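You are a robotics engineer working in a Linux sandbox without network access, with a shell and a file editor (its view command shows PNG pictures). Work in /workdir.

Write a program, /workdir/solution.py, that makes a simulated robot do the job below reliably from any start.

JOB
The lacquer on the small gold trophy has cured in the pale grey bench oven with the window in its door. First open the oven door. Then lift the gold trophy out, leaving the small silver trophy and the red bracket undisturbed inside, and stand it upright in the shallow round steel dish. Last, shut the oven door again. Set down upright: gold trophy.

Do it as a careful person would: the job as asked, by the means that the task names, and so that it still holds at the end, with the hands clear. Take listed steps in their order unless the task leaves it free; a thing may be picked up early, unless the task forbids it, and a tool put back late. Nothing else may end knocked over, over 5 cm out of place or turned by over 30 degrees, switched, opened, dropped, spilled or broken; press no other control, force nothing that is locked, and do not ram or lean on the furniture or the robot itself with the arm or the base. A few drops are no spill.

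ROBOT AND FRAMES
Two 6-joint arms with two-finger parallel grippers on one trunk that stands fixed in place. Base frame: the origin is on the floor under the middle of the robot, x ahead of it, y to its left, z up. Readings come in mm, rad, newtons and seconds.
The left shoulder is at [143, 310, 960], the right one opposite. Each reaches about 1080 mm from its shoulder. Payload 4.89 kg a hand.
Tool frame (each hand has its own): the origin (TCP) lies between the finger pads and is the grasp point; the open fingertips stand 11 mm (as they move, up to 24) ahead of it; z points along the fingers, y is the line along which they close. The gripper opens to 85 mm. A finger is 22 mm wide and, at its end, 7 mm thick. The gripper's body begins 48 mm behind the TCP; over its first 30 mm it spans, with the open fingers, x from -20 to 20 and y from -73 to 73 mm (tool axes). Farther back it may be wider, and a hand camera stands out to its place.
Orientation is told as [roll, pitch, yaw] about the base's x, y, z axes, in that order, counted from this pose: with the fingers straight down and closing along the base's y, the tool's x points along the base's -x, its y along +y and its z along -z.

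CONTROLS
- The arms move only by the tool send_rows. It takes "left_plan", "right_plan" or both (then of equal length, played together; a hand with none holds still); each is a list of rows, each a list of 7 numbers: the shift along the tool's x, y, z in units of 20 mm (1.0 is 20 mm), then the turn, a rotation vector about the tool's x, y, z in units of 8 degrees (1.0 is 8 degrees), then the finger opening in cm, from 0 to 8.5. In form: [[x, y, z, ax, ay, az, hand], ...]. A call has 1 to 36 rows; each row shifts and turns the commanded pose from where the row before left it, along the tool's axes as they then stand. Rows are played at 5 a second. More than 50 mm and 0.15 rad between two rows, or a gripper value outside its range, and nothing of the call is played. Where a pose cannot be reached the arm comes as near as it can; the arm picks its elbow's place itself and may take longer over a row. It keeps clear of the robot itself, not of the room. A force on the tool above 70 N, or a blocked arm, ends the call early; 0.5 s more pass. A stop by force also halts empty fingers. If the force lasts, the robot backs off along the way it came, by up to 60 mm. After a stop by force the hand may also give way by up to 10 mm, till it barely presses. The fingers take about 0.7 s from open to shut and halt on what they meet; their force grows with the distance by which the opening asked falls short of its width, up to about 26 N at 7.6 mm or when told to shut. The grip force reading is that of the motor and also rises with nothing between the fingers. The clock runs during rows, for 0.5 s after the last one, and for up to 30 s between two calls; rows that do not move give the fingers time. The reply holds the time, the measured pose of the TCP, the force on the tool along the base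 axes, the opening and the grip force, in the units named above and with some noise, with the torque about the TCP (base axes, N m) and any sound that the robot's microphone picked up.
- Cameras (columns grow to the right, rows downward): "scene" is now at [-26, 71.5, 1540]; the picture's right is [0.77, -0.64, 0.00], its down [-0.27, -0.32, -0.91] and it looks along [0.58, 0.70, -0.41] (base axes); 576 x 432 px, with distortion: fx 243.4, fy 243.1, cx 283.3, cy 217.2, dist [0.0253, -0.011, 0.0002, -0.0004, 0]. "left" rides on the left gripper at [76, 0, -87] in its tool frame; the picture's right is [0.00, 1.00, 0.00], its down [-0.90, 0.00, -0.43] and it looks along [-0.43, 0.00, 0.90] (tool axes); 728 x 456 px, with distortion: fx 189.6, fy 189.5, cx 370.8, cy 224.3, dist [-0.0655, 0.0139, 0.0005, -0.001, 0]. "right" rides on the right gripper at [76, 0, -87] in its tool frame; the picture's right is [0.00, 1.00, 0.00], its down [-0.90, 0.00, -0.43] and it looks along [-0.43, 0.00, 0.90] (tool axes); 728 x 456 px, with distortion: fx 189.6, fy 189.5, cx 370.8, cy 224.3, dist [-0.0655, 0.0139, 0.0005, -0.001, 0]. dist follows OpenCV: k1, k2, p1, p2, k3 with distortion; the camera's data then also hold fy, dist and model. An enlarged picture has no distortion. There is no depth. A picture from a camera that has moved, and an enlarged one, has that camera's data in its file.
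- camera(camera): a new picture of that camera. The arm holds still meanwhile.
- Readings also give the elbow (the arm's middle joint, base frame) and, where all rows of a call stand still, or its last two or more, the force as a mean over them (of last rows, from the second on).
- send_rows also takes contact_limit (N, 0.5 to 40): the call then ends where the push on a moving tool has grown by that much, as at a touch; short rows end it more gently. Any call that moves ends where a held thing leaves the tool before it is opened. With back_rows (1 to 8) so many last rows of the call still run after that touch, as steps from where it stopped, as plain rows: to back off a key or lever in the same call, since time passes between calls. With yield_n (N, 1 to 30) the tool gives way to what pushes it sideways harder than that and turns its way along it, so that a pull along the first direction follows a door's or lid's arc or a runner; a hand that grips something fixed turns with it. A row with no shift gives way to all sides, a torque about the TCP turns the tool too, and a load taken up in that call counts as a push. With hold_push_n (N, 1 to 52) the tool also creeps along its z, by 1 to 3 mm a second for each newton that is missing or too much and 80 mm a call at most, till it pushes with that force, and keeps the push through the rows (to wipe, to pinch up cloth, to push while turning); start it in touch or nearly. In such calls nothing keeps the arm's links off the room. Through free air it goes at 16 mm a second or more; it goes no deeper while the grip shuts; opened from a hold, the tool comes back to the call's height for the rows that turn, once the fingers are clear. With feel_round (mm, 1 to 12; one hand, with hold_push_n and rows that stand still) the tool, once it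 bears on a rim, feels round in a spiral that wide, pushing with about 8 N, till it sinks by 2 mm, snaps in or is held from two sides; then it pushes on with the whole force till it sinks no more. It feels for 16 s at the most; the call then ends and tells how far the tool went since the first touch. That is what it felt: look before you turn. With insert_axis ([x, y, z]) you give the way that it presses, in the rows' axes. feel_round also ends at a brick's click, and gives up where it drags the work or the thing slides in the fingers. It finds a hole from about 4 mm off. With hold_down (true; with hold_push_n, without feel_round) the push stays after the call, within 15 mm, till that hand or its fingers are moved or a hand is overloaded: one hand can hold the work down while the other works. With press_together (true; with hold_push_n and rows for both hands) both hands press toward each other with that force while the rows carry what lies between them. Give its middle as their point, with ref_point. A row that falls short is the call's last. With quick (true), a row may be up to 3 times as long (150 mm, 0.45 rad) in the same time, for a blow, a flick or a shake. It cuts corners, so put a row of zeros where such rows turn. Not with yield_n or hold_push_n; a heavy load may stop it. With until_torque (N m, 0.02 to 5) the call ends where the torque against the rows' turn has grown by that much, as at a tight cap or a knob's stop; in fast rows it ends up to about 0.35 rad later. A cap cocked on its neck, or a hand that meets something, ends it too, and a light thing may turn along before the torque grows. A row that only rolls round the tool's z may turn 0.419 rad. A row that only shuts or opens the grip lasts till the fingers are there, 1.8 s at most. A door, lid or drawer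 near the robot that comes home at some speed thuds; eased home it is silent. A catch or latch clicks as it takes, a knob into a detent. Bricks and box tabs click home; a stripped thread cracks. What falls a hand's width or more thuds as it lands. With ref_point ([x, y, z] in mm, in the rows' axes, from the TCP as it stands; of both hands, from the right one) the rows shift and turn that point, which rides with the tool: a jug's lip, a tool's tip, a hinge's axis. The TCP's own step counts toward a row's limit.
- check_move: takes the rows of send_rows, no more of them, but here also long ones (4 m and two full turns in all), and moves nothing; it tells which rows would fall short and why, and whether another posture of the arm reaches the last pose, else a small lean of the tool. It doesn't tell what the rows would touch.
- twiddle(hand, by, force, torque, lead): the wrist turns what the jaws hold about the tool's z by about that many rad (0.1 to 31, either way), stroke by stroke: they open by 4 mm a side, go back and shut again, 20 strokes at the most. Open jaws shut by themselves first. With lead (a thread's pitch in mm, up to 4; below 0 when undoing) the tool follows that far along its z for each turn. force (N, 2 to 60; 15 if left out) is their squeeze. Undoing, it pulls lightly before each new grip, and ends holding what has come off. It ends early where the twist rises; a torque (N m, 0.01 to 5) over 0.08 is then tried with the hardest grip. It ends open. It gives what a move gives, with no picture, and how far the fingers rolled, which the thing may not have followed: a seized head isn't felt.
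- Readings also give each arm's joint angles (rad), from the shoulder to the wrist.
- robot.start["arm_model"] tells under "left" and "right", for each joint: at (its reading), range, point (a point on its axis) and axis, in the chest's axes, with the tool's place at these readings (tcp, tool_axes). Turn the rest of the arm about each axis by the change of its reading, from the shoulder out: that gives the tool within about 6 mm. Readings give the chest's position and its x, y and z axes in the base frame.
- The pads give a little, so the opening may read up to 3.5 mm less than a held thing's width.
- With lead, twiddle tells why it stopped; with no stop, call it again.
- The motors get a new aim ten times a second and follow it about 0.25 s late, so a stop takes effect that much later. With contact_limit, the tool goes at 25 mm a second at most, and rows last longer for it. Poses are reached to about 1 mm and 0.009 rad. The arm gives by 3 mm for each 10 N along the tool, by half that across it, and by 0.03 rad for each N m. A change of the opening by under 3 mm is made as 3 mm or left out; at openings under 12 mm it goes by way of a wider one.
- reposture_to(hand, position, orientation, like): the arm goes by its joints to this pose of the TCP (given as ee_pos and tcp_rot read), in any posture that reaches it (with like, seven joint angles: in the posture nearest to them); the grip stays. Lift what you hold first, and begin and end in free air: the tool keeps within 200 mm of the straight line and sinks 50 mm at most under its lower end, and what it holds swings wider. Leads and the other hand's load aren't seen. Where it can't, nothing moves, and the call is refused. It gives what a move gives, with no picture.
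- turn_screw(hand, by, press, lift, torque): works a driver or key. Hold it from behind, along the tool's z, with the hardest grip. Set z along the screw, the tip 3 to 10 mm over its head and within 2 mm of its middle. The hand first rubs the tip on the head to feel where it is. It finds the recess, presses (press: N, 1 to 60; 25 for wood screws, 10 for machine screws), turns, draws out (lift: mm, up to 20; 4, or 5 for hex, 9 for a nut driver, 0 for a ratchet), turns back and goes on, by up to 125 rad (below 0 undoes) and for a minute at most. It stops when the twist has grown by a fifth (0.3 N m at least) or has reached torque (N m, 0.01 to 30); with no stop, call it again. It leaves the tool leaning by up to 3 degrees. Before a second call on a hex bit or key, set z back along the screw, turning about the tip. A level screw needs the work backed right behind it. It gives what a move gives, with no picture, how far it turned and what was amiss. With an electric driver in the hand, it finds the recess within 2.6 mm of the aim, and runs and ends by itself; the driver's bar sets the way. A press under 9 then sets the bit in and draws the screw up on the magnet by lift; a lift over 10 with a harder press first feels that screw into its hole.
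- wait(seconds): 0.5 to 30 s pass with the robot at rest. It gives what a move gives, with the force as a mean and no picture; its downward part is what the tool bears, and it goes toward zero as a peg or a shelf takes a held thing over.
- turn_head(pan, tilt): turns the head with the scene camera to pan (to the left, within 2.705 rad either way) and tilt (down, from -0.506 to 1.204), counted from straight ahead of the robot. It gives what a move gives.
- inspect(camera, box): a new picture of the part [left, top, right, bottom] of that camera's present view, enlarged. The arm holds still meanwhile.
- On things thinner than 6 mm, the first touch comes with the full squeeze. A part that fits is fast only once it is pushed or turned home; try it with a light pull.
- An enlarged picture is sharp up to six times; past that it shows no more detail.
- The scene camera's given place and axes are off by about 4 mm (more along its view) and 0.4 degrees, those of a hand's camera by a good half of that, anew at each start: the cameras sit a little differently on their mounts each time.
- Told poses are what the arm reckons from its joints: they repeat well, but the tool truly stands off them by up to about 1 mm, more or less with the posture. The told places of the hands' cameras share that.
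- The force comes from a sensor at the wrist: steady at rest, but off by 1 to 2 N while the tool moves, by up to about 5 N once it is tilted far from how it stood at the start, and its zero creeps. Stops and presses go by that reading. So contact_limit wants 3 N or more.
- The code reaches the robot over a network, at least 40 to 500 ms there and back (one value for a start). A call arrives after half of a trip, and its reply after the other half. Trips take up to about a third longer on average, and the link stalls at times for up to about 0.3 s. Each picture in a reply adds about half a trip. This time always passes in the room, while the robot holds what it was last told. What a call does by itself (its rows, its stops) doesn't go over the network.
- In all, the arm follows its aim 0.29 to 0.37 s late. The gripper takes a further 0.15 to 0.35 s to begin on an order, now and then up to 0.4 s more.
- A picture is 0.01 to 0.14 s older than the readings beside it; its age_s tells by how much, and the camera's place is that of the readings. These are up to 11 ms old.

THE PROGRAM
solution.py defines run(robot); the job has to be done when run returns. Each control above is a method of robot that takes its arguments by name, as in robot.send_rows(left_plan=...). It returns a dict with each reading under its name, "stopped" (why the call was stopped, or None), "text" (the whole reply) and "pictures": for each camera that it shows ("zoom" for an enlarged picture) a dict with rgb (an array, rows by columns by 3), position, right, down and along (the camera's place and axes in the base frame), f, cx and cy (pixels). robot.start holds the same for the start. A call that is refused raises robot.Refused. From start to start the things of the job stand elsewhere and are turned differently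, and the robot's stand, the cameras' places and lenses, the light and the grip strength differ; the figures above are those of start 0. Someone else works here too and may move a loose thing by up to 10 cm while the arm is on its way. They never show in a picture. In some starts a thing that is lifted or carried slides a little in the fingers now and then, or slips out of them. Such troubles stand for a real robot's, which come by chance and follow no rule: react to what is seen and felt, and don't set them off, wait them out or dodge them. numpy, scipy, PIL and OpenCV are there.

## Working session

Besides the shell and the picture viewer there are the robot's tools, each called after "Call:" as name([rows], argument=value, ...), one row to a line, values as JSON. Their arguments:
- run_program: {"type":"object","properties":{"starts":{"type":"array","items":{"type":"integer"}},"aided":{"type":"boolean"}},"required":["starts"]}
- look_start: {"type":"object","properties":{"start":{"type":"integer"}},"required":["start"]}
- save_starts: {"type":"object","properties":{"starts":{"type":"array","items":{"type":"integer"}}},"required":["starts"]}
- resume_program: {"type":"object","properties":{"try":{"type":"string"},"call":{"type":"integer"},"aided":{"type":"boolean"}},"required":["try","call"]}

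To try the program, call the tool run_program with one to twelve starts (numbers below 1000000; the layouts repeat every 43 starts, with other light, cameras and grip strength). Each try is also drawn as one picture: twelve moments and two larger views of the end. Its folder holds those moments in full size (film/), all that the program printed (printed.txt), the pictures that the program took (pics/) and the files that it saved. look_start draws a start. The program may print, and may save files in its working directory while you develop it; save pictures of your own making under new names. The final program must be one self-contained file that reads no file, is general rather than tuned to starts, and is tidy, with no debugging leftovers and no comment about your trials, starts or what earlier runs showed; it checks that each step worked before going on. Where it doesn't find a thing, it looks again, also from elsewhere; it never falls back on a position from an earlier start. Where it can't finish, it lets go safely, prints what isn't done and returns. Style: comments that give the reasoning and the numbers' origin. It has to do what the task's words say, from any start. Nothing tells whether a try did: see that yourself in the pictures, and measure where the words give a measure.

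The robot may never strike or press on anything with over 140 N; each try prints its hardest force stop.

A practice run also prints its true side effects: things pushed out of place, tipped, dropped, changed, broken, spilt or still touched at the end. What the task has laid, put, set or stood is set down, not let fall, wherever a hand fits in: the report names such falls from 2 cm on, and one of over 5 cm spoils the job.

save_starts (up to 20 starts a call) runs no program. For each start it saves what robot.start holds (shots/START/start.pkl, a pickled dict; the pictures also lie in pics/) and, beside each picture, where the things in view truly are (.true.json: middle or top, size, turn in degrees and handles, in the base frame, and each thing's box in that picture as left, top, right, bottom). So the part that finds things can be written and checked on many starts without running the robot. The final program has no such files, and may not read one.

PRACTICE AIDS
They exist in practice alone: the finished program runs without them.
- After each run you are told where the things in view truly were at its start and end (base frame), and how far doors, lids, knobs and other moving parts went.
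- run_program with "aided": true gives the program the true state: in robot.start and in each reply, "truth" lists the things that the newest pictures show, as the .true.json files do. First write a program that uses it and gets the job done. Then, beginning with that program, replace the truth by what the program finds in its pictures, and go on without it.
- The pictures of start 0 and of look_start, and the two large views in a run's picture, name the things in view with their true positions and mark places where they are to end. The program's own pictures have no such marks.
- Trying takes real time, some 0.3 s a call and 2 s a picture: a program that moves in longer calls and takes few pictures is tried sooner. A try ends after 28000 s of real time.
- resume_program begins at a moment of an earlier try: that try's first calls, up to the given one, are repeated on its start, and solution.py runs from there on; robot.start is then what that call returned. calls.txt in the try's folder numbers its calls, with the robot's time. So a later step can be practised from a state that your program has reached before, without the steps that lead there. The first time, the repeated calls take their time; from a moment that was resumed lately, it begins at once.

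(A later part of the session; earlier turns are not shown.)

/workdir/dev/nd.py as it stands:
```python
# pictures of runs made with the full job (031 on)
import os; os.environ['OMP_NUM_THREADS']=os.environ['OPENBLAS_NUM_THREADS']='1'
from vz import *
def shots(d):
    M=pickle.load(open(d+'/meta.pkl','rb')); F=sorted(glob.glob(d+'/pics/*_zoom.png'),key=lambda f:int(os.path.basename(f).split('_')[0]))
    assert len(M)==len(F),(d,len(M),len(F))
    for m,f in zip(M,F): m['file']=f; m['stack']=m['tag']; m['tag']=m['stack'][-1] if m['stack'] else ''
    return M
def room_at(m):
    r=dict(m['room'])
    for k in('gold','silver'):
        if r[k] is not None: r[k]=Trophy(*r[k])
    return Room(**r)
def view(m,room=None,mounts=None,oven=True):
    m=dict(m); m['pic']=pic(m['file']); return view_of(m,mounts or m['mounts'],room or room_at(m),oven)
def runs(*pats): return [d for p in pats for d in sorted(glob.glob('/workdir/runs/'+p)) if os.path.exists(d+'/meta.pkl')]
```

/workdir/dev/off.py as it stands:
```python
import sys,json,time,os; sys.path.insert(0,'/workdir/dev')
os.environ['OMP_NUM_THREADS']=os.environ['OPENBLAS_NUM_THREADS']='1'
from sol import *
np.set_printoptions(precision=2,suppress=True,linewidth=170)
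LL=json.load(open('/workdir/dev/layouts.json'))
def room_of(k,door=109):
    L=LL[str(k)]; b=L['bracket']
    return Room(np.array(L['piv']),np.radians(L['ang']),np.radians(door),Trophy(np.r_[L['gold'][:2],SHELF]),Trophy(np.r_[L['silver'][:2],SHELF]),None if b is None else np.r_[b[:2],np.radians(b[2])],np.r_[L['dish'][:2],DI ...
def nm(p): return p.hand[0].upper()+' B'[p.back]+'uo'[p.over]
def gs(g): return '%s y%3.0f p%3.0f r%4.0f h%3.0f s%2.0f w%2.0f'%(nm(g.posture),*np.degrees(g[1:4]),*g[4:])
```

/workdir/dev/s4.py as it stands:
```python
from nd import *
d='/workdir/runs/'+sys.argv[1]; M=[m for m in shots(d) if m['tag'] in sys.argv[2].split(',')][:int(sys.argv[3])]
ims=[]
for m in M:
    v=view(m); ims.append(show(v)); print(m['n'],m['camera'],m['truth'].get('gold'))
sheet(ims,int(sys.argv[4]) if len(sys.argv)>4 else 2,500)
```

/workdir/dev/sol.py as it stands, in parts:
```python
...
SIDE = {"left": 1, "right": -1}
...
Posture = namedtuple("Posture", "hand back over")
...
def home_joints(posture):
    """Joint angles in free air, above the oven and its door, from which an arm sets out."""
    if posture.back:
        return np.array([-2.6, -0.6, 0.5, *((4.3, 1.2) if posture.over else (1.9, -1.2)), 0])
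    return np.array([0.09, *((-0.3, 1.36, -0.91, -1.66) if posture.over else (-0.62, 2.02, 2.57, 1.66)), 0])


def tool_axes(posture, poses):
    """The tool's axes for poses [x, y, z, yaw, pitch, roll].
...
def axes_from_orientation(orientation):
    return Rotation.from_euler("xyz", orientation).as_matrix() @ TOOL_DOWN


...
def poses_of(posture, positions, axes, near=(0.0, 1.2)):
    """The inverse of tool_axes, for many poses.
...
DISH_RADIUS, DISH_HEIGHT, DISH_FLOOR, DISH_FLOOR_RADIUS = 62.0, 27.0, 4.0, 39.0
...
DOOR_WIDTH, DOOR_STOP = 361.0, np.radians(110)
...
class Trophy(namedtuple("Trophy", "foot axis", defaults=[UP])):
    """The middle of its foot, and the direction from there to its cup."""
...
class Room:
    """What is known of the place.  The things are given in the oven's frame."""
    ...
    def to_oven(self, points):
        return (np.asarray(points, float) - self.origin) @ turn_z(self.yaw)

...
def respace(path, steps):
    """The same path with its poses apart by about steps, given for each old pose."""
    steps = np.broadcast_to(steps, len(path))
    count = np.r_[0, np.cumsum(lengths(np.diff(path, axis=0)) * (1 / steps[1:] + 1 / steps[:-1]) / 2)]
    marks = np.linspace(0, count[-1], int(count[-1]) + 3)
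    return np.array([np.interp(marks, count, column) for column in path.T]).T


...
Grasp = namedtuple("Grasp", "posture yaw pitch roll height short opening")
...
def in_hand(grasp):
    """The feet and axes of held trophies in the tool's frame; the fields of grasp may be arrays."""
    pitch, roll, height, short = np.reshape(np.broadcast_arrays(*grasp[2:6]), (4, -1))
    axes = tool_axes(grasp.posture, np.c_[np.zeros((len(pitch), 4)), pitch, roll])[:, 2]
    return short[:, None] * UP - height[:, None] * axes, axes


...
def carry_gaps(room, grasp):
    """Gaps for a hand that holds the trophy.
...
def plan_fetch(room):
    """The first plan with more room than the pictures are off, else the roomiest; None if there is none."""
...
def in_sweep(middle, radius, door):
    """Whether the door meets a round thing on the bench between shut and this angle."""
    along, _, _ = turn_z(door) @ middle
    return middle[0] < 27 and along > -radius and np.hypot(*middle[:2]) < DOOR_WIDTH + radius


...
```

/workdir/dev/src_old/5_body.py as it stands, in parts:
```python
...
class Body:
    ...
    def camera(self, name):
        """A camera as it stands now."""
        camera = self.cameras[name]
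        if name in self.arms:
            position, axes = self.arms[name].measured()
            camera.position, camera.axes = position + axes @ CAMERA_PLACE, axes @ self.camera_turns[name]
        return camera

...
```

```bash
cd /workdir; sed -n '/#91 /,$p' runs/050_start1042/log.txt | grep -n "look\|search_bench\|spot_gold" | cut -c1-160 | head -60; python3 dev/s4.py 050_start1042 search_bench 6 3
```

```text
4:> search_bench
16:  #102 look scene [110, 199, 269, 318]
19:  #104 look right [170, 0, 533, 227]
22:  #106 look right [206, 0, 567, 225]
26:    spot_gold [  44.1 -272.7   16.3] ax[-0.64 -0.77 0.05] plain 0.12 3.6s
29:  #108 look scene [143, 210, 243, 285]
32:  #110 look right [191, 0, 545, 221]
35:  #112 look right [195, 0, 549, 221]
39:    spot_gold [  43.9 -273.4   16.3] ax[-0.63 -0.77 0.05] plain 0.13 4.0s
40:< search_bench cpu 10s False gold [  43.9 -273.4   16.3] ax[-0.63 -0.77 0.05] true mid [  -7.5 -339.1   52.8]
46:  #115 look left [0, 0, 728, 456]
47:  #116 look left [198, 0, 549, 219]
50:  #118 look left [116, 0, 556, 275]
51:  #119 look left [247, 46, 525, 220]
56:  #122 look right [36, 0, 728, 433]
57:  #123 look right [186, 0, 540, 221]
60:  #125 look right [0, 0, 728, 456]
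61:  #126 look right [217, 0, 564, 217]
64:  #128 look scene [16, 127, 254, 306]
69:    spot_gold [ 141.6 -296.2   96. ] plain 0.00 4.3s
73:  #130 look left [132, 0, 728, 373]
74:  #131 look left [258, 71, 537, 246]
79:  #134 look right [0, 0, 728, 456]
80:  #135 look right [215, 0, 516, 188]
83:  #137 look right [0, 0, 728, 456]
84:  #138 look right [196, 0, 603, 255]
87:  #140 look scene [16, 128, 254, 306]
92:    spot_gold [ 141.8 -296.    96. ] plain 0.00 7.1s
95:> search_bench
96:  #141 look scene [62, 206, 236, 337]
99:  #143 look left [170, 0, 536, 228]
102:  #145 look left [205, 0, 567, 226]
106:    spot_gold [  36.4 -414.6   30.3] ax[-0.51 0.83 -0.23] plain 0.18 3.3s
109:  #147 look scene [161, 206, 259, 279]
112:  #149 look right [184, 4, 543, 229]
115:  #151 look right [190, 0, 535, 216]
119:    spot_gold [  41.6 -271.    16.3] ax[-0.66 -0.75 0.05] plain 0.12 3.4s
120:< search_bench cpu 8s False gold [  41.6 -271.    16.3] ax[-0.66 -0.75 0.05] true mid [  -7.8 -338.3   53. ]
121:> search_bench
124:  #153 look scene [183, 184, 322, 288]
127:  #155 look right [172, 0, 532, 225]
130:  #157 look right [208, 0, 574, 229]
134:    spot_gold [  38.7 -270.2   16.3] ax[-0.53 -0.85 0.05] plain 0.19 3.4s
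137:  #159 look scene [144, 210, 244, 285]
140:  #161 look right [190, 0, 541, 220]
143:  #163 look right [196, 0, 543, 217]
147:    spot_gold [  37.7 -269.9   16.3] ax[-0.52 -0.85 0.05] plain 0.16 3.4s
148:< search_bench cpu 8s False gold [  37.7 -269.9   16.3] ax[-0.52 -0.85 0.05] true mid [  -7.8 -338.3   53. ]
149:> search_bench
152:  #165 look scene [261, 162, 391, 260]
155:  #167 look right [174, 0, 539, 228]
158:  #169 look right [203, 0, 565, 226]
162:    spot_gold [  19.9 -781.2    0. ] plain 0.00 3.5s
163:< search_bench cpu 4s False gold [  37.7 -269.9   16.3] ax[-0.52 -0.85 0.05] true mid [  -7.8 -338.3   53. ]
170:  #173 look scene [150, 183, 355, 337]
182:>> look_at_door
183:  #183 look scene [158, 125, 451, 345]
185:<< look_at_door cpu 0s door 7.4 clicks 0
191:  #186 look scene [340, 188, 557, 351]
202:>> look_at_door
102 scene {'name': 'trophy', 'centre': [745.0, -129.0, 952.0], 'size': [43.0, 43.0, 104.0], 'yaw': 108.0, 'tilt': 180, 'foot_top_z': [900.0, 1004.0]}
104 right {'name': 'trophy', 'centre': [745.0, -129.0, 952.0], 'size': [43.0, 43.0, 104.0], 'yaw': 108.0, 'tilt': 180, 'foot_top_z': [900.0, 1004.0]}
106 right {'name': 'trophy', 'centre': [745.0, -129.0, 952.0], 'size': [43.0, 43.0, 104.0], 'yaw': 108.0, 'tilt': 180, 'foot_top_z': [900.0, 1004.0]}
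108 scene {'name': 'trophy', 'centre': [745.0, -129.0, 952.0], 'size': [43.0, 43.0, 104.0], 'yaw': 108.0, 'tilt': 180, 'foot_top_z': [900.0, 1004.0]}
110 right {'name': 'trophy', 'centre': [745.0, -129.0, 952.0], 'size': [43.0, 43.0, 104.0], 'yaw': 108.0, 'tilt': 180, 'foot_top_z': [900.0, 1004.0]}
112 right {'name': 'trophy', 'centre': [745.0, -129.0, 952.0], 'size': [43.0, 43.0, 104.0], 'yaw': 108.0, 'tilt': 180, 'foot_top_z': [900.0, 1004.0]}
```

View /workdir/runs/050_start1042/film/07_265s.png

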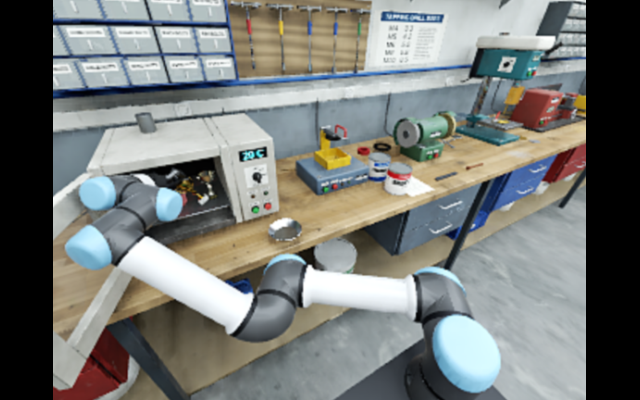

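```bash
cd /workdir; sed -n '70,92p' runs/050_start1042/calls.txt | cut -c1-400; cat dev/mk_resume.py; cat dev/build.py; sed -n 1,202p dev/src/1_kin.py
```

```text
70 219.3 s send_rows
71 220.9 s send_rows
72 223.0 s send_rows
73 228.2 s send_rows
74 238.3 s send_rows
75 246.6 s send_rows
76 248.3 s send_rows
77 249.7 s send_rows
78 251.3 s send_rows
79 252.7 s send_rows
80 254.4 s send_rows
81 255.9 s send_rows
82 258.1 s send_rows
83 259.5 s send_rows
84 261.3 s send_rows
85 262.7 s send_rows
86 264.6 s send_rows
87 266.0 s send_rows
88 269.7 s send_rows
89 278.3 s send_rows
90 280.1 s send_rows
91 281.5 s send_rows
92 289.1 s send_rows
"""usage: mk_resume.py layout mode  -> solution.py that takes up the job in mid-run (practice only)"""
import sys,json,subprocess
subprocess.run([sys.executable,'/workdir/dev/build.py','logged.py'])
L=json.load(open('/workdir/dev/layouts.json'))[sys.argv[1]]
open('/workdir/solution.py','a').write('''

_L=%r; _MODE=%r
class _Late(dict): pass
def run(robot):
    st=dict(robot.start); st['pictures']={c:robot.camera(camera=c)['pictures'][c] for c in ('scene','left','right')}
    class R:
        start=st; Refused=robot.Refused
        def __getattr__(s,n): return getattr(robot,n)
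    job=Job(R()); r=job.room; b=_L['bracket']
    r.origin,r.yaw,r.door=np.array(_L['piv']),np.radians(_L['ang']),np.radians(109)
    r.silver=Trophy(np.r_[_L['silver'][:2],SHELF]); r.bracket=np.r_[b[:2],np.radians(b[2])]; r.dish=np.r_[_L['dish'][:2],DISH_FLOOR]
    for hand,arm in job.arms.items():
        arm.heading=(0,0.4)
        def err(p):
            return np.abs(inverse(p,poses_of(p,arm.position[None],arm.axes[None],arm.heading))[0][0]-arm.joints()).max()
        arm.posture=min([p for p in POSTURES if p.hand==hand],key=err); arm.opening=arm.width()
    arm=min(job.arms.values(),key=lambda a:a.position[2]); x,y,_=r.to_oven(arm.position)
    try:
        if _MODE=='slipped':
            arm.grip(0); r.gold=Trophy(np.array([x,y,0.]))
        else:
            arm.opening=0.; r.gold=Trophy(np.r_[_L['gold'][:2],SHELF]); p=arm.pose()
            d=r.to_base(r.gold.foot+[0,0,8])-p[:3]; z=arm.axes[:,2]; s=d[:2]@z[:2]/(z[:2]@z[:2])
            arm.taken=arm.hold=Grasp(arm.posture,p[3]-r.yaw,p[4],p[5],s*z[2]-d[2],s,85.)
            log('HOLD',_gs(arm.hold))
            try:
                job.put_down(arm,Trophy(r.dish)); log('NO SLIP'); return
            except Trouble as t:
                q=robot.wait(seconds=1); q=robot.camera(camera='scene'); _truth(q); log('AFTER',_tt('gold'),r.to_oven(arm.position))
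                if _MODE=='carry': return
        job.attempt('a',job.move_trophy); job.attempt('b',job.let_go,job.shut_door,job.park_both)
    except Exception:
        log(_tb.format_exc()); raise
'''%(L,sys.argv[2]))
import glob,sys
src=''.join(open(f).read() for f in sorted(glob.glob('/workdir/dev/src/*.py')))
open('/workdir/dev/sol.py','w').write(src)
if len(sys.argv)>1:
    extra=''.join(open('/workdir/dev/'+f).read() for f in sys.argv[1:] if f!='final')
    open('/workdir/solution.py','w').write(src+extra)
"""Open the bench oven, stand the gold trophy in the steel dish, shut the oven.

The oven is narrow and its back lies near the end of the arms' reach, so no
fixed way of reaching in will do.  The program therefore

  * finds the oven and the loose things by fitting their outlines to pictures,
  * checks every move of the whole arm against a model of the place,
  * searches both arms and all their postures for the grasp with the most room,
  * and looks and feels after each step whether it did what it should.

Units are mm and rad.  The oven's frame has its origin on the bench under the
door's hinge, x into the oven, y to the left and z up.
"""
import copy
import warnings
from collections import namedtuple
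from contextlib import suppress
from dataclasses import dataclass, field, replace
from functools import partial
from itertools import islice

import cv2
import numpy as np
from scipy import sparse
from scipy.sparse.linalg import spsolve
from scipy.spatial import cKDTree
from scipy.spatial.transform import Rotation

UP = np.array([0.0, 0.0, 1.0])
RANDOM = np.random.default_rng(0)


class Trouble(Exception):
    """A step could not be done; the text tells why."""


def dot(a, b):
    return (a * b).sum(-1)


def unit(vectors):
    return vectors / (np.linalg.norm(vectors, axis=-1, keepdims=True) + 1e-9)


def wrap(angle, middle=0.0):
    return (angle - middle + np.pi) % (2 * np.pi) - np.pi + middle


def turn_z(angle):
    c, s = np.cos(angle), np.sin(angle)
    return np.array([[c, -s, 0.0], [s, c, 0.0], [0.0, 0.0, 1.0]])


def leaning(heading, tilt):
    """The direction that leans from the upright by tilt, toward heading."""
    heading, tilt = np.broadcast_arrays(heading, tilt)
    return np.stack([np.sin(tilt) * np.cos(heading), np.sin(tilt) * np.sin(heading), np.cos(tilt)], -1)


def grid(*axes):
    return np.stack(np.meshgrid(*axes, indexing="ij"), -1).reshape(-1, len(axes)).astype(float)


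def box_corners(low, high):
    return grid(*zip(low, high))


def ring(radius, z, count):
    angles = np.arange(count) * 2 * np.pi / count
    return np.c_[radius * np.cos(angles), radius * np.sin(angles), np.full(count, float(z))]


# ---------------------------------------------------------------------------
# Kinematics.  Lengths and ranges are those of robot.start["arm_model"].
# ---------------------------------------------------------------------------

SIDE = {"left": 1, "right": -1}
OTHER = {"left": "right", "right": "left"}
UPPER_ARM, FOREARM, WRIST_1, WRIST_2, WRIST_3 = 425.0, 392.0, 127.0, 100.0, 242.0
WRIST_OFFSET = 134.0  # the wrist passes the first joint's axis at this distance
JOINT_RANGE = np.array([[-2.967, 2.967], [-1.658, 1.955], [0.035, 2.862],
                        [-1.152, 4.765], [-2.967, 2.967], [-3.054, 3.054]])
FULL_REACH = 816.5  # upper arm and forearm with the elbow at its end
FULL_FOLD = 2.5  # with the elbow bent further, the wrist can meet the upper arm
TOOL_DOWN = np.diag([-1.0, 1.0, -1.0])  # the tool's axes at orientation [0, 0, 0]

# back: the arm leans backward over its shoulder, which puts its bulky first
# wrist joint on the other side of the hand.  over: the wrist stands above a
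# level hand, not below it.
Posture = namedtuple("Posture", "hand back over")


def arm_base(hand):
    return np.array([60.0, 420.0 * SIDE[hand], 960.0])


def home_joints(posture):
    """Joint angles in free air, above the oven and its door, from which an arm sets out."""
    if posture.back:
        return np.array([-2.6, -0.6, 0.5, *((4.3, 1.2) if posture.over else (1.9, -1.2)), 0])
    return np.array([0.09, *((-0.3, 1.36, -0.91, -1.66) if posture.over else (-0.62, 2.02, 2.57, 1.66)), 0])


def tool_axes(posture, poses):
    """The tool's axes for poses [x, y, z, yaw, pitch, roll].

    The fingers point along yaw and downward by pitch.  At roll 0 the camera is
    on the side of the wrist, which is the middle of the last joint's range.
    """
    yaw, pitch = poses[..., 3], poses[..., 4]
    roll = poses[..., 5:6] + (0.0 if posture.over else np.pi)
    cy, sy, cp, sp = np.cos(yaw), np.sin(yaw), np.cos(pitch), np.sin(pitch)
    ahead = np.stack([cy * cp, sy * cp, -sp], -1)
    top = np.stack([cy * sp, sy * sp, cp], -1)
    right = np.stack([sy, -cy, 0 * sy], -1)
    cr, sr = np.cos(roll), np.sin(roll)
    return np.stack([cr * top + sr * right, cr * right - sr * top, ahead], -1)


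def axes_from_orientation(orientation):
    return Rotation.from_euler("xyz", orientation).as_matrix() @ TOOL_DOWN


def orientation_from_axes(axes):
    with warnings.catch_warnings():  # a level tool is in gimbal lock; any solution will do
        warnings.simplefilter("ignore")
        return Rotation.from_matrix(axes @ TOOL_DOWN).as_euler("xyz")


# shoulder, elbow, wrist1, wrist2: joint centres.  out: the axis of the arm's
# parallel joints, from wrist2 toward wrist1.  neck: from wrist2 toward the tool.
Links = namedtuple("Links", "shoulder elbow wrist1 wrist2 out neck")


def forward(hand, joints):
    """The tool's position and axes, and the links, for six joint angles."""
    side, (q0, q1, q2, q3, q4, q5) = SIDE[hand], joints
    ahead, left, _ = turn_z(-side * q0).T
    out, base = side * left, arm_base(hand)
    elbow = base + (WRIST_1 - WRIST_OFFSET) * out + UPPER_ARM * (np.sin(q1) * ahead + np.cos(q1) * UP)
    wrist1 = elbow + FOREARM * (np.sin(q1 + q2) * ahead + np.cos(q1 + q2) * UP)
    neck = np.cos(q1 + q2 - q3) * ahead - np.sin(q1 + q2 - q3) * UP
    z = -out * np.cos(q4) - np.cross(neck, left) * np.sin(q4)
    x = Rotation.from_rotvec(-side * z * q5).apply(-neck)
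    links = Links(base, elbow, wrist1, wrist1 - WRIST_1 * out, out, neck)
    return links.wrist2 + WRIST_2 * neck + WRIST_3 * z, np.c_[x, np.cross(z, x), z], links


def inverse(posture, poses):
    """Joint angles and links for many poses, and their slack in mm.

    The slack is negative where a pose is out of reach, beyond a joint's range
    or so near a singularity that the joints would have to race.
    """
    side, base = SIDE[posture.hand], arm_base(posture.hand)
    x, _, z = np.moveaxis(tool_axes(posture, poses * [1, 1, 1, 1, 1, 0]), -1, 0)
    wrist3 = poses[:, :3] - WRIST_3 * z - base
    radius = np.hypot(wrist3[:, 0], wrist3[:, 1])
    skew = np.arcsin(np.minimum(WRIST_OFFSET / radius, 1))
    heading = wrap(np.arctan2(wrist3[:, 1], wrist3[:, 0]) + side * (np.pi - skew if posture.back else skew))
    ahead = np.c_[np.cos(heading), np.sin(heading), 0 * heading]
    left = np.c_[-ahead[:, 1], ahead[:, 0], 0 * heading]
    out = side * left
    q4 = np.arccos(np.clip(-dot(z, out), -0.9999, 0.9999)) * (1 if posture.over == posture.back else -1)
    neck = np.cross(z, left) / np.sin(q4)[:, None]
    wrist2 = wrist3 - WRIST_2 * neck
    reach = np.hypot(dot(wrist2, ahead), wrist2[:, 2])
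    q2 = np.arccos(np.clip((reach ** 2 - UPPER_ARM ** 2 - FOREARM ** 2) / (2 * UPPER_ARM * FOREARM), -1, 1))
    q1 = (np.arctan2(dot(wrist2, ahead), wrist2[:, 2])
          - np.arctan2(FOREARM * np.sin(q2), UPPER_ARM + FOREARM * np.cos(q2)))
    # Counted from home: what lies beyond the gap in this joint's range cannot be reached from there.
    q3 = wrap(q1 + q2 - np.arctan2(-neck[:, 2], dot(neck, ahead)), home_joints(posture)[3])
    q5 = np.arctan2(side * dot(np.cross(neck, x), z), -dot(neck, x)) - side * poses[:, 5]
    joints = np.c_[-side * heading, q1, q2, q3, q4, q5]

    # These limits are known exactly, so little slack is worth much room: 1 mm of
    # reach as much as 5 mm.  The reach also stands for the stretched elbow's range.
    spare = np.minimum(joints - JOINT_RANGE[:, 0], JOINT_RANGE[:, 1] - joints)
    spare[:, 2] = FULL_FOLD - q2
    slack = np.c_[5 * (FULL_REACH - reach), radius - WRIST_OFFSET - 10,
                  300 * spare, 200 * (np.abs(np.sin(q4)) - 0.15)]
    elbow = (base + (WRIST_1 - WRIST_OFFSET) * out
             + UPPER_ARM * (np.sin(q1)[:, None] * ahead + np.cos(q1)[:, None] * UP))
    return joints, Links(base, elbow, base + wrist2 + WRIST_1 * out, base + wrist2, out, neck), slack


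def poses_of(posture, positions, axes, near=(0.0, 1.2)):
    """The inverse of tool_axes, for many poses.

    A hand may tip on past straight down, so there are two pairs of yaw and pitch
    to choose from; the one closer to near is taken.  The roll is the one that
    the last joint's range allows.
    """
    x, _, ahead = np.moveaxis(axes, -1, 0)
    yaw, pitch = np.arctan2(ahead[:, 1], ahead[:, 0]), -np.arcsin(np.clip(ahead[:, 2], -1, 1))
    pairs = np.array([np.c_[wrap(yaw, near[0]), pitch], np.c_[wrap(yaw + np.pi, near[0]), np.pi - pitch]])
    poses = np.c_[positions, pairs[np.abs(pairs - near).sum(-1).argmin(0), range(len(x))], np.zeros(len(x))]
    top, right, _ = np.moveaxis(tool_axes(posture, poses), -1, 0)
    poses[:, 5] = wrap(np.arctan2(dot(x, right), dot(x, top)), SIDE[posture.hand] * inverse(posture, poses)[0][:, 5])
    return poses
```

View /workdir/dev/v.png

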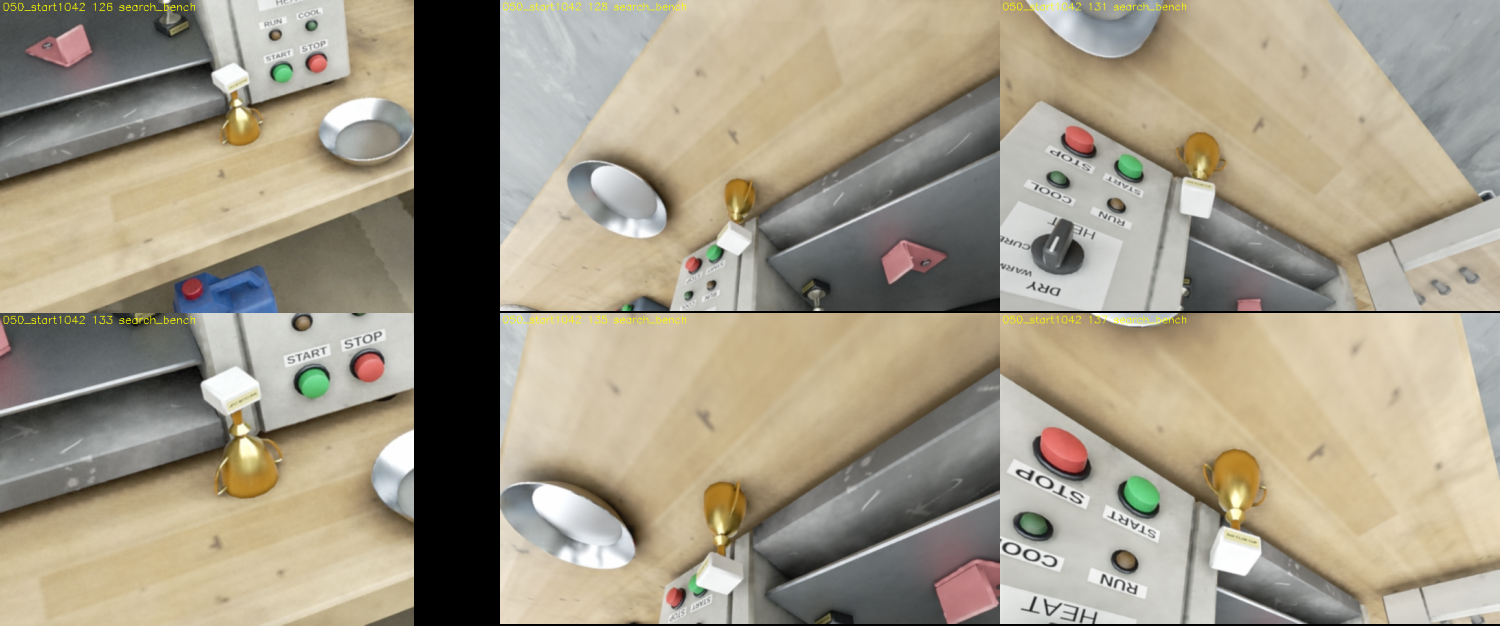

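```bash
cd /workdir; cat > solution.py <<'EOF'
import numpy as np
def run(robot):
    s=robot.start
    print(s['text'][:1500])
    r=robot.wait(seconds=1); print(r['text'][:900])
    for c in ('scene','right','left'): robot.camera(camera=c)
    print([t for t in robot.camera(camera='scene').get('truth',[]) if t['name'] in('trophy','bracket') or 'brack' in t['name']])
    r=robot.inspect(camera='scene',box=[40,140,200,260])
EOF
```

```text
(no output)
```

Call:
resume_program(try="050_start1042", call=80, aided=true)

```text
start 1042: the program ran to its end; ended at 257 s after 6 calls; force stops 0; side effects: trophy is still touched; picture: runs/051_start1042/film.png
truly, at the start (base frame, mm): curing oven door middle [765.0, 30.0, 1074.0], turned to 0.0 degrees (shut 0.0, open 110.0); trophy middle [983.0, -85.0, 1048.0], turned 68.0 degrees; steel parts dish middle [653.0, -272.0, 913.0], turned 133.0 degrees; trophy middle [886.0, -49.0, 1048.0], turned -92.0 degrees; powdered bracket middle [906.0, 59.0, 1018.0], turned 37.0 degrees
truly, at the end (base frame, mm): curing oven door middle [578.0, 257.0, 1074.0], turned to 108.8 degrees (shut 0.0, open 110.0); trophy middle [868.0, -3.0, 1053.0], turned 88.0 degrees; steel parts dish middle [653.0, -272.0, 913.0], turned 133.0 degrees; trophy middle [885.0, -57.0, 1048.0], turned -84.0 degrees; powdered bracket middle [906.0, 59.0, 1018.0], turned 37.0 degrees; curing oven fan middle [1098.0, 30.0, 1120.0], turned to 0.0 degrees (shut 0.0, open 360.0); curing oven heat dial middle [768.0, -225.0, 1100.0], turned to 0.0 degrees (shut 0.0, open 90.0); curing oven start button middle [771.0, -200.0, 960.0], slid to -0.0 (shut 0.0, open 5.0); curing oven stop button middle [771.0, -250.0, 960.0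], slid to -0.0 (shut 0.0, open 5.0); wing nuts drawer middle [1210.0, 20.0, 1396.0], slid to -0.0 (shut 0.0, open 115.0)
truly, parts that move: curing oven door turns from 0 (shut) to 110 (open) degrees: 0 at the start, 0 to 108.8 on the way, 108.8 at the end; curing oven heat dial turns from 0 (shut) to 90 (open) degrees: 0 at the start, 0 to 0 on the way, 0 at the end; curing oven start button slides from 0 (shut) to 5 (open) mm: -0 at the start, -0 to -0 on the way, -0 at the end; curing oven stop button slides from 0 (shut) to 5 (open) mm: -0 at the start, -0 to -0 on the way, -0 at the end; dome nuts drawer slides from 0 (shut) to 115 (open) mm: 0 at the start, 0 to 0 on the way, 0 at the end; wing nuts drawer slides from 0 (shut) to 115 (open) mm: -0 at the start, -0 to -0 on the way, -0 at the end; axle nuts drawer slides from 0 (shut) to 115 (open) mm: 0 at the start, 0 to 0 on the way, 0 at the end; spoke nuts drawer slides from 0 (shut) to 115 (open) mm: 0 at the start, 0 to 0 on the way, 0 at the end
clock: 254.4
left_ee_pos: [448.4, 272.0, 1369.6]
left_tcp_rot: [0.077, -1.171, -0.078]
left_force: [-0.9, 2.7, 1.1]
left_ft_torque: [-0.08, 0.1, -0.38]
left_gripper_width: 30.0
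left_gripper_force: 0.0
left_joint angles: [0.089, -0.621, 0.0, 2.023, 2.573, 1.656, 0.003]
left_elbow: [-187.1, 435.1, 1306.1]
right_ee_pos: [868.1, 24.3, 1108.5]
right_tcp_rot: [-0.92, -0.948, 0.429]
right_force: [-4.0, -0.3, -1.5]
right_ft_torque: [-0.11, -0.22, 0.23]
right_gripper_width: 46.5
right_gripper_force: 32.9
right_joint angles: [-2.238, -1.635, 0.0, 0.726, 2.026, -0.368, 0.831]
right_elbow: [328.0, -91.1, 932.2]
right joints allow a turn about the tool's z of: [2.269, -3.84]
chest position: [-0.1, 0.0, 960.0]
chest axes: [[1.0, 0.0, 0.0], [0.0, 1.0, 0.0], [0.0, 0.0, 1.0]]
head pan, tilt: [-0.494, 0.599]
stopped in row 5 (right hand): the force on the tool changed by as much as was asked; the commanded pose now lies on the row's line, as far along as the tool got
clock: 256.1
left_ee_pos: [448.4, 272.0, 1369.6]
left_tcp_rot: [0.077, -1.171, -0.078]
left_force: [-0.6, 3.2, 1.0]
left_mean force: [-0.5, 2.91, 1.05]
left_ft_torque: [-0.1, 0.1, -0.44]
left_gripper_width: 30.0
left_gripper_force: 0.1
left_joint angles: [0.089, -0.621, 0.0, 2.023, 2.573, 1.656, 0.003]
left_elbow: [-187.1, 435.1, 1306.1]
right_ee_pos: [868.2, 24.3, 1108.5]
right_tcp_rot: [-0.92, -0.949, 0.429]
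right_force: [-4.0, -0.4, -1.9]
right_mean force: [-3.96, -0.38, -1.68]
right_ft_torque: [-0.11, -0.24, 0.24]
right_gripper_width: 46.5
right_gripper_force: 33.7
right_joint angles: [-2.238, -1.637, 0.0, 0.728, 2.023, -0.368, 0.829]
right_elbow: [328.0, -91.1, 932.2]
chest position: [-0.1, 0.0, 960.0]
chest axes: [[1.0, 0.0, 0.0], [0.0, 1.0, 0.0], [0.0, 0.0, 1.0]]
head pan, tilt: [-0.494, 0.599]
[{'name': 'trophy', 'centre': [868.0, -3.0, 1053.0], 'size': [43.0, 43.0, 104.0], 'yaw': 88.0, 'tilt': 25, 'foot_top_z': [993.0, 1112.0]}, {'name': 'trophy', 'centre': [885.0, -57.0, 1048.0], 'size': [43.0, 43.0, 104.0], 'yaw': -84.0, 'tilt': 0, 'foot_top_z': [996.0, 1100.0]}, {'name': 'powdered bracket', 'centre': [906.0, 59.0, 1018.0], 'size': [80.0, 40.0, 45.0], 'yaw': 37.0, 'tilt': 0, 'foot_top_z': [996.0, 1041.0]}]
```

```bash
cd /workdir; cat > dev/q1.py <<'EOF'
from off import *
room=Room(np.array([752.6,209.9,899.7]),np.radians(-0.11),np.radians(109),None,Trophy(np.array([132.4,-260.1,96.])),np.array([153.7,-152,0.64]),np.array([-101,-482,4.]))
P=Posture('right',True,False)
g=Grasp(P,*np.radians([-42,11,-1]),108,16,46.5)
pos=np.array([868.1,24.3,1108.5]); ax=axes_from_orientation([-0.92,-0.948,0.429])
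pose=poses_of(P,pos[None],ax[None],(0,0))[0]; print(room.to_oven(pos),np.degrees(pose[3:]))
(f,),(a,)=in_hand(g); print('foot',room.to_oven(pos+ax@f),'axis',ax@a,np.degrees(np.arccos((ax@a)[2])),'mid',pos+ax@f+52*(ax@a))
G=carry_gaps(room,g)(pose[None])[0]; o=np.argsort(G)[:8]; print(o,G[o],len(G),G[-7:])
EOF
python3 dev/q1.py
```

```text
[ 115.86 -185.38  208.8 ] [-33.68  20.69 -29.74]
foot [  88.83 -228.62  108.91] axis [0.37 0.32 0.87] 29.239633730919532 mid [ 860.04   -2.09 1053.98]
[ 47 148  73  72  46  64  45  65] [3.35 6.72 6.95 7.6  7.99 8.45 8.65 9.27] 179 [ 33.69  32.44 210.86 210.86 210.86  10.01  10.03]
```

```bash
cd /workdir; cat > solution.py <<'EOF'
import numpy as np
from scipy.spatial.transform import Rotation
np.set_printoptions(precision=2,suppress=True)
def run(robot):
    s=robot.wait(seconds=1)
    A=Rotation.from_euler('xyz',s['right_tcp_rot']).as_matrix()@np.diag([-1,1,-1.])
    f0,t0=np.array(s['right_force']),np.array(s['right_ft_torque'])
    def mv(d):
        r=robot.send_rows(right_plan=[[*(np.array(d)@A/20/3),0,0,0,0]]*3+[[0]*7]*3)
        f,t=np.array(r['right_force'])-f0,np.array(r['right_ft_torque'])-t0
        p=np.cross(f,t)/(f@f)*1000
        print(d,r['right_ee_pos'],'F',f,'T',t,'at',p,'tool',p@A,r['stopped'])
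    for d in ([0,0,3],[0,0,-3],[0,0,-3],[0,0,3],[-3,0,0],[3,0,0],[0,3,0],[0,-3,0],[0,-3,0],[0,3,0],[3,0,0],[-3,0,0]): mv(d)
    robot.inspect(camera='scene',box=[60,150,180,240])
EOF
```

```text
(no output)
```

Call:
resume_program(try="050_start1042", call=80)

```text
start 1042: the program ran to its end; ended at 280 s after 14 calls; force stops 0; side effects: trophy is still touched; picture: runs/052_start1042/film.png
truly, at the start (base frame, mm): curing oven door middle [765.0, 30.0, 1074.0], turned to 0.0 degrees (shut 0.0, open 110.0); trophy middle [983.0, -85.0, 1048.0], turned 68.0 degrees; steel parts dish middle [653.0, -272.0, 913.0], turned 133.0 degrees; trophy middle [886.0, -49.0, 1048.0], turned -92.0 degrees; powdered bracket middle [906.0, 59.0, 1018.0], turned 37.0 degrees
truly, at the end (base frame, mm): curing oven door middle [578.0, 257.0, 1074.0], turned to 108.8 degrees (shut 0.0, open 110.0); trophy middle [869.0, -3.0, 1053.0], turned 88.0 degrees; steel parts dish middle [653.0, -272.0, 913.0], turned 133.0 degrees; trophy middle [885.0, -58.0, 1048.0], turned -83.0 degrees; powdered bracket middle [906.0, 59.0, 1018.0], turned 37.0 degrees; curing oven fan middle [1098.0, 30.0, 1120.0], turned to 0.0 degrees (shut 0.0, open 360.0); curing oven heat dial middle [768.0, -225.0, 1100.0], turned to 0.0 degrees (shut 0.0, open 90.0); curing oven start button middle [771.0, -200.0, 960.0], slid to -0.0 (shut 0.0, open 5.0); curing oven stop button middle [771.0, -250.0, 960.0], slid to -0.0 (shut 0.0, open 5.0); wing nuts drawer middle [1210.0, 20.0, 1396.0], slid to -0.0 (shut 0.0, open 115.0)
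truly, parts that move: curing oven door turns from 0 (shut) to 110 (open) degrees: 0 at the start, 0 to 108.8 on the way, 108.8 at the end; curing oven fan turns from 0 (shut) to 360 (open) degrees: 0 at the start, 0 to 0 on the way, 0 at the end; curing oven heat dial turns from 0 (shut) to 90 (open) degrees: 0 at the start, 0 to 0 on the way, 0 at the end; curing oven start button slides from 0 (shut) to 5 (open) mm: -0 at the start, -0 to -0 on the way, -0 at the end; curing oven stop button slides from 0 (shut) to 5 (open) mm: -0 at the start, -0 to -0 on the way, -0 at the end; wing nuts drawer slides from 0 (shut) to 115 (open) mm: -0 at the start, -0 to -0 on the way, -0 at the end
[0, 0, 3] [869.1, 24.2, 1109.6] F [ 0.  -1.6 -6.5] T [ 0.02 -0.44  0.18] at [-70.25  -2.9    0.71] tool [ 37.34 -26.32 -53.46] None
[0, 0, -3] [868.6, 24.5, 1108.3] F [ 0.7  0.7 -1.5] T [ 0.11 -0.03 -0.03] at [-20.43 -44.58 -30.34] tool [ 46.29 -29.36  17.92] None
[0, 0, -3] [868.0, 24.8, 1108.3] F [1.1 1.8 6.2] T [ 0.   -0.09  0.  ] at [13.01  0.   -2.31] tool [-5.02  5.44 10.95] None
[0, 0, 3] [868.4, 24.8, 1108.3] F [1.2 0.7 1.1] T [ 0.05 -0.06 -0.02] at [ 16.56  25.16 -34.08] tool [12.83 41.99 11.87] None
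[-3, 0, 0] [865.3, 24.5, 1108.2] F [1.5 2.3 0.1] T [ 0.   -0.18 -0.11] at [-31.13  21.85 -35.76] tool [ 40.26  24.03 -22.95] None
[3, 0, 0] [867.6, 24.4, 1108.4] F [0.  0.9 0.1] T [ 0.02  0.01 -0.07] at [-78.05   2.44 -21.95] tool [ 58.6  -14.06 -54.3 ] None
[0, 3, 0] [868.2, 26.9, 1108.4] F [0.8 0.  0.8] T [0.04 0.01 0.  ] at [-6.25 25.    6.25] tool [ -7.83  15.5  -20.04] None
[0, -3, 0] [868.0, 24.9, 1108.4] F [1.2 1.7 0.9] T [ 0.09 -0.05 -0.05] at [ -7.78  27.43 -41.44] tool [31.16 39.08 -5.66] None
[0, -3, 0] [868.2, 21.6, 1108.4] F [0.6 1.6 0.1] T [ 0.05 -0.08 -0.07] at [-35.49  16.04 -43.69] tool [ 50.42  21.47 -20.55] None
[0, 3, 0] [868.2, 23.8, 1108.3] F [0.9 0.2 0.1] T [-0.02 -0.05 -0.05] at [ -5.81  50.   -47.67] tool [ 29.72  61.14 -13.64] None
[3, 0, 0] [870.9, 24.4, 1108.5] F [0.1 0.6 0.6] T [0.06 0.01 0.  ] at [ -8.22  49.32 -47.95] tool [ 31.38  59.89 -15.06] None
[-3, 0, 0] [868.4, 24.7, 1108.3] F [1.2 1.3 0.4] T [ 0.02 -0.16 -0.02] at [ 11.55   9.73 -66.26] tool [45.38 42.56 27.33] None
```

```bash
cd /workdir/dev; cat s3.py; cat r3.py; cat t2.py; cat ed.py; ls
```

```text
from off import *
rng=np.random.default_rng(int(sys.argv[1]))
C=[c for f in ('0','1') for c in json.load(open('/tmp/s1_%s.json'%f)) if c[3]<-9][int(sys.argv[1])::2]
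for k,foot,ax,m in C:
    room=room_of(k,64 if k==0 else 109); room.parked={h:home_joints(Posture(h,False,False)) for h in SIDE}
    room.gold=Trophy(np.array(foot),np.array(ax)); out='%2d %s %4.0f m%3.0f:'%(k,room.gold.middle[:2].round(),np.degrees(np.arctan2(*room.gold.axis[1::-1])),m)
    for step in range(4):
        t0=time.time(); p=plan_fetch(room)
        if p is None: out+=' NO %.0fs'%(time.time()-t0); break
        kind='dish' if p.place.foot is room.dish else ('stand' if p.place.stands else 'LAY')
        out+=' | %s rm%.0f %s %.0fs'%(gs(p.grasp).replace('  ',' '),p.room,kind,time.time()-t0)
        if kind=='dish': break
        room.gold=p.place
    print(out,flush=True)
from off import *
for k in map(int,sys.argv[1:]):
    room=room_of(k,64 if k==0 else 109); room.parked={h:home_joints(Posture(h,False,False)) for h in SIDE}
    t0=time.time(); p=plan_fetch(room); g=p.grasp; W=p.way_out
    A=tool_axes(g.posture,W); (f,),(a,)=in_hand(g)
    F=room.to_oven(W[:,:3]+A@f); T=np.degrees(np.arccos(np.clip((A@a)[:,2],-1,1)))
    print(k,gs(g),'n',len(W),'room %.1f'%p.room,'%.0fs'%(time.time()-t0))
    print(' '.join('(%d,%d,%d|%d)'%(*x,t) for x,t in list(zip(F,T))[::3]),flush=True)
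from off import *
for k in range(43):
    R=room_of(k); R.parked={h:home_joints(Posture(h,False,False)) for h in SIDE}
    b=[]
    for p in POSTURES:
        g,w=best_grasp(R,p); b.append((w,g))
    w,g=max(b,key=lambda x:x[0])
    G=R.gaps(g.posture,grasp_poses(R,g,R.gold),g.opening)[0]; i=np.argsort(G)[:4]
    print(k,R.origin[:2],'%.0f'%np.degrees(R.yaw),'g',R.gold.foot[:2],'s',R.silver.foot[:2],'b',R.bracket,gs(g),'%.1f'%w,i,G[i].round(1),flush=True)
def sub(f,a,b):
    p='/workdir/dev/src/'+f; s=open(p).read(); assert s.count(a)==1,(f,a,s.count(a)); open(p,'w').write(s.replace(a,b))
def block(f,start,end,new):
    p='/workdir/dev/src/'+f; s=open(p).read(); assert s.count(start)==1,(start,s.count(start)); a=s.index(start); b=s.index(end,a+1); open(p,'w').write(s[:a]+new+s[b:])
a.txt
aided.py
b.txt
build.py
cam.py
chaos_drop.py
chaos_move.py
common.py
data.py
e1.py
e2.py
e3.py
ed.py
final_v1.py
final_v2.py
fits.pkl
g1.py
g10.py
g11.py
g12.py
g13.py
g14.py
g15.py
g2.py
g3.py
g4.py
g5.py
g6.py
g7.py
g8.py
g9.py
h1.py
h10.py
h11.py
h12.py
h13.py
h2.py
h3.py
h4.py
h5.py
h6.py
h7.py
h8.py
h9.py
keep_solution.py
kin.py
layouts.json
layouts.py
lg.sh
lib0.py
logged.py
m1.py
m2.py
m3.py
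mk_resume.py
model0.py
mont.py
mounts.pkl
nd.py
off.py
ortho.py
ov.py
p1.py
p2.py
p3.py
p4.py
q1.py
r1.py
r2.py
r3.py
r4.py
r5.py
r6.py
s1.py
s2.py
s3.py
s4.py
s5.py
s6.py
s7.py
s8.py
sheet.py
sheet0.png
sheet1.png
sheet2.png
sol.py
sol_prev.py
src
src_old
src_v1
src_v2
src_v3
study1.py
t1.py
t10.py
t11.py
t2.py
t3.py
t4.py
t5.py
t6.py
t7.py
t8.py
t9.py
tab.py
u1.py
u2.py
u3.py
v.png
vis.py
vz.py
x1.py
x10.py
x11.py
x2.py
x3.py
x4.py
x5.py
x6.py
x7.py
x8.py
x9.py
```

```bash
cd /workdir/dev; python3 build.py; cat > q2.py <<'EOF'
# plans of all layouts: hold, room, greatest tilt inside the oven
from off import *
for k in map(int,sys.argv[1:]):
    room=room_of(k,64 if k==0 else 109); room.parked={h:home_joints(Posture(h,False,False)) for h in SIDE}
    if in_sweep(room.dish,DISH_RADIUS+2,DOOR_STOP): room.dish[1]=-np.sqrt((DOOR_WIDTH+DISH_RADIUS+15)**2-room.dish[0]**2)
    t0=time.time(); p=plan_fetch(room)
    if p is None: print(k,'NO %.0fs'%(time.time()-t0),flush=True); continue
    g=p.grasp; W=respace(p.way_out,5.)
    A=tool_axes(g.posture,W); (f,),(a,)=in_hand(g)
    F=room.to_oven(W[:,:3]+A@f); T=np.degrees(np.arccos(np.clip((A@a)[:,2],-1,1))); ins=(F[:,0]>45)&(F[:,1]>-330)
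    print('%2d'%k,'g',room.gold.foot[:2].round(),gs(g),'room %4.1f'%p.room,'to','dish' if p.place.foot is room.dish else p.place.foot,'tilt in %2.0f all %2.0f'%(T[ins].max(),T.max()),'hmax %2.0f'%(F[ins,2].max()-96),'len %d'%np.linalg.norm(np.diff(F[ins],axis=0),axis=1).sum(),'%.0fs'%(time.time()-t0),flush=True)
EOF
ulimit -v 1400000; (timeout 560 python3 q2.py $(seq 0 2 42 | grep -vx 26) > /tmp/q2a.txt 2>&1 &); timeout 560 python3 q2.py $(seq 1 2 41 | grep -vx 21) > /tmp/q2b.txt 2>&1; sleep 5; cat /tmp/q2a.txt /tmp/q2b.txt | sort -n
```

```text
 0 g [ 141. -168.] L o y  1 p 29 r 179 h 88 s11 w70 room  5.7 to dish tilt in  7 all  7 hmax 13 len 449 11s
 1 g [  81. -230.] R u y -6 p 26 r  -0 h 94 s 4 w85 room 10.0 to dish tilt in  1 all  1 hmax 15 len 37 6s
 2 g [237. -63.] RBu y 35 p 17 r-176 h 36 s33 w69 room  4.8 to [ -70. -380.    0.] tilt in 38 all 38 hmax 23 len 349 34s
 3 g [ 74. -86.] R u y 18 p 33 r  -4 h101 s13 w65 room  7.1 to dish tilt in  1 all  1 hmax 17 len 24 33s
 4 g [180. -93.] R u y  6 p 24 r  14 h 92 s19 w64 room  2.8 to dish tilt in 30 all 30 hmax 65 len 565 40s
 5 g [ 88. -93.] R u y 38 p 28 r   1 h 81 s 4 w81 room 10.0 to dish tilt in  2 all  2 hmax 16 len 58 6s
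 6 g [184. -81.] L u y 35 p 15 r 181 h 63 s18 w59 room  5.6 to [  60. -130.   96.] tilt in  9 all  9 hmax 12 len 145 14s
 7 g [  66. -210.] R u y -0 p 23 r   0 h 95 s 5 w85 room 10.0 to dish tilt in  1 all  1 hmax 15 len 22 5s
 8 g [ 76. -53.] R u y 52 p 24 r  -2 h 99 s22 w49 room  3.1 to dish tilt in  2 all  2 hmax 18 len 38 21s
 9 g [ 136. -102.] L u y 33 p 25 r   1 h 82 s 7 w74 room  9.9 to dish tilt in  4 all  4 hmax 15 len 93 9s
10 g [ 230. -295.] RBu y-41 p 11 r  -2 h109 s17 w63 room  2.3 to [220. -90.  96.] tilt in 34 all 34 hmax 17 len 376 101s
11 g [ 107. -142.] R u y -1 p 26 r  -0 h 83 s 4 w85 room 10.0 to dish tilt in  2 all  2 hmax 14 len 105 4s
12 g [ 79. -64.] R o y 47 p -2 r  -0 h 87 s14 w58 room  6.4 to dish tilt in  1 all  1 hmax 15 len 51 19s
13 g [ 167. -237.] L u y -8 p 21 r   3 h 97 s 5 w71 room  9.1 to dish tilt in 33 all 33 hmax 17 len 188 7s
14 g [ 204. -138.] R u y -2 p 22 r  -1 h 77 s13 w67 room  9.8 to dish tilt in 27 all 27 hmax 68 len 264 13s
15 g [253. -71.] RBo y 24 p-12 r  -1 h 96 s17 w56 room  3.6 to [ 220. -110.   96.] tilt in  2 all  2 hmax 13 len 77 49s
17 g [ 139. -182.] L u y 12 p 27 r   0 h 78 s 4 w85 room 10.0 to dish tilt in  3 all  3 hmax 15 len 100 4s
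19 g [ 224. -252.] RBu y-15 p 15 r   0 h105 s-3 w68 room  2.9 to [  60. -270.   96.] tilt in 22 all 22 hmax 48 len 357 30s
23 g [ 221. -154.] R u y-10 p 22 r  -1 h 66 s11 w65 room  9.0 to dish tilt in  2 all  2 hmax 17 len 232 9s
25 g [ 207. -244.] L u y  5 p 17 r   1 h104 s17 w69 room  3.9 to dish tilt in 38 all 38 hmax 83 len 593 19s
27 g [ 68. -81.] R u y 51 p 23 r   0 h 94 s 7 w77 room 10.0 to dish tilt in  2 all  2 hmax 14 len 39 4s
29 g [188. -96.] RBu y 39 p 12 r  -0 h 95 s 2 w85 room 10.1 to [  60. -270.   96.] tilt in 17 all 17 hmax 14 len 275 30s
31 g [ 80. -98.] R u y 36 p 27 r   0 h 80 s 4 w85 room 10.0 to dish tilt in  1 all  1 hmax 15 len 70 4s
33 g [ 198. -301.] RBu y-47 p 13 r   1 h 99 s17 w52 room  3.7 to [  60. -270.   96.] tilt in  4 all  4 hmax 14 len 195 23s
35 g [  85. -142.] R u y -3 p 26 r   0 h 93 s 4 w85 room 10.0 to dish tilt in  1 all  1 hmax 16 len 85 5s
37 g [  88. -154.] R u y 41 p 26 r  -0 h 83 s 4 w85 room 10.0 to dish tilt in  2 all  2 hmax 14 len 45 9s
39 g [ 120. -155.] R u y -6 p 28 r  -0 h 80 s 3 w85 room 10.0 to dish tilt in  3 all  3 hmax 15 len 89 6s
41 g [ 106. -187.] R o y  4 p -0 r  -0 h 76 s 6 w85 room 10.0 to dish tilt in  0 all  0 hmax 15 len 63 5s
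```

```bash
cd /workdir/dev; ps aux | grep -c "q2.py"; cat /tmp/q2a.txt | tail -14
```

```text
1
14 g [ 204. -138.] R u y -2 p 22 r  -1 h 77 s13 w67 room  9.8 to dish tilt in 27 all 27 hmax 68 len 264 13s
16 g [ 68. -53.] R u y 62 p 12 r 177 h 67 s19 w85 room  5.2 to dish tilt in  2 all  2 hmax 16 len 60 23s
18 g [ 119. -302.] R u y-51 p 33 r   0 h 45 s16 w46 room  2.9 to dish tilt in  4 all  4 hmax 12 len 113 20s
20 g [ 254. -158.] RBu y 23 p 17 r-176 h 45 s21 w67 room  9.3 to [  60. -270.   96.] tilt in  2 all  2 hmax 12 len 256 19s
22 g [ 243. -156.] RBu y 18 p 14 r   0 h 90 s 1 w74 room  8.6 to [  60. -270.   96.] tilt in  5 all  5 hmax 12 len 239 28s
24 g [ 229. -216.] RBu y-10 p 21 r-180 h 57 s 8 w65 room  9.0 to [  60. -210.   96.] tilt in 51 all 51 hmax 21 len 445 23s
28 g [ 229. -124.] R u y -8 p 15 r  -3 h105 s 8 w58 room  2.8 to dish tilt in 35 all 35 hmax 46 len 266 18s
30 g [ 211. -232.] L u y 14 p 17 r   4 h 97 s 7 w79 room  5.3 to dish tilt in 42 all 42 hmax 65 len 259 11s
32 g [ 86. -81.] R u y 20 p 29 r  -5 h101 s15 w58 room  5.5 to dish tilt in  1 all  1 hmax 14 len 39 28s
34 g [ 110. -167.] R u y  4 p 23 r  -0 h 89 s 4 w85 room 10.0 to dish tilt in  2 all  2 hmax 16 len 104 7s
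36 g [ 247. -303.] RBu y-24 p 13 r  -7 h102 s31 w40 room  1.3 to [  60. -270.   96.] tilt in 28 all 28 hmax 27 len 445 40s
38 g [ 226. -248.] RBo y-19 p -8 r  -0 h 91 s 1 w85 room  9.8 to [ 120. -130.   96.] tilt in  1 all  1 hmax 12 len 164 30s
40 g [ 139. -117.] L u y 25 p 24 r  -1 h100 s 6 w57 room  4.9 to dish tilt in 39 all 39 hmax 80 len 293 19s
42 g [ 215. -158.] L u y 22 p 16 r   3 h 99 s11 w58 room  5.8 to dish tilt in 28 all 28 hmax 15 len 206 31s
```

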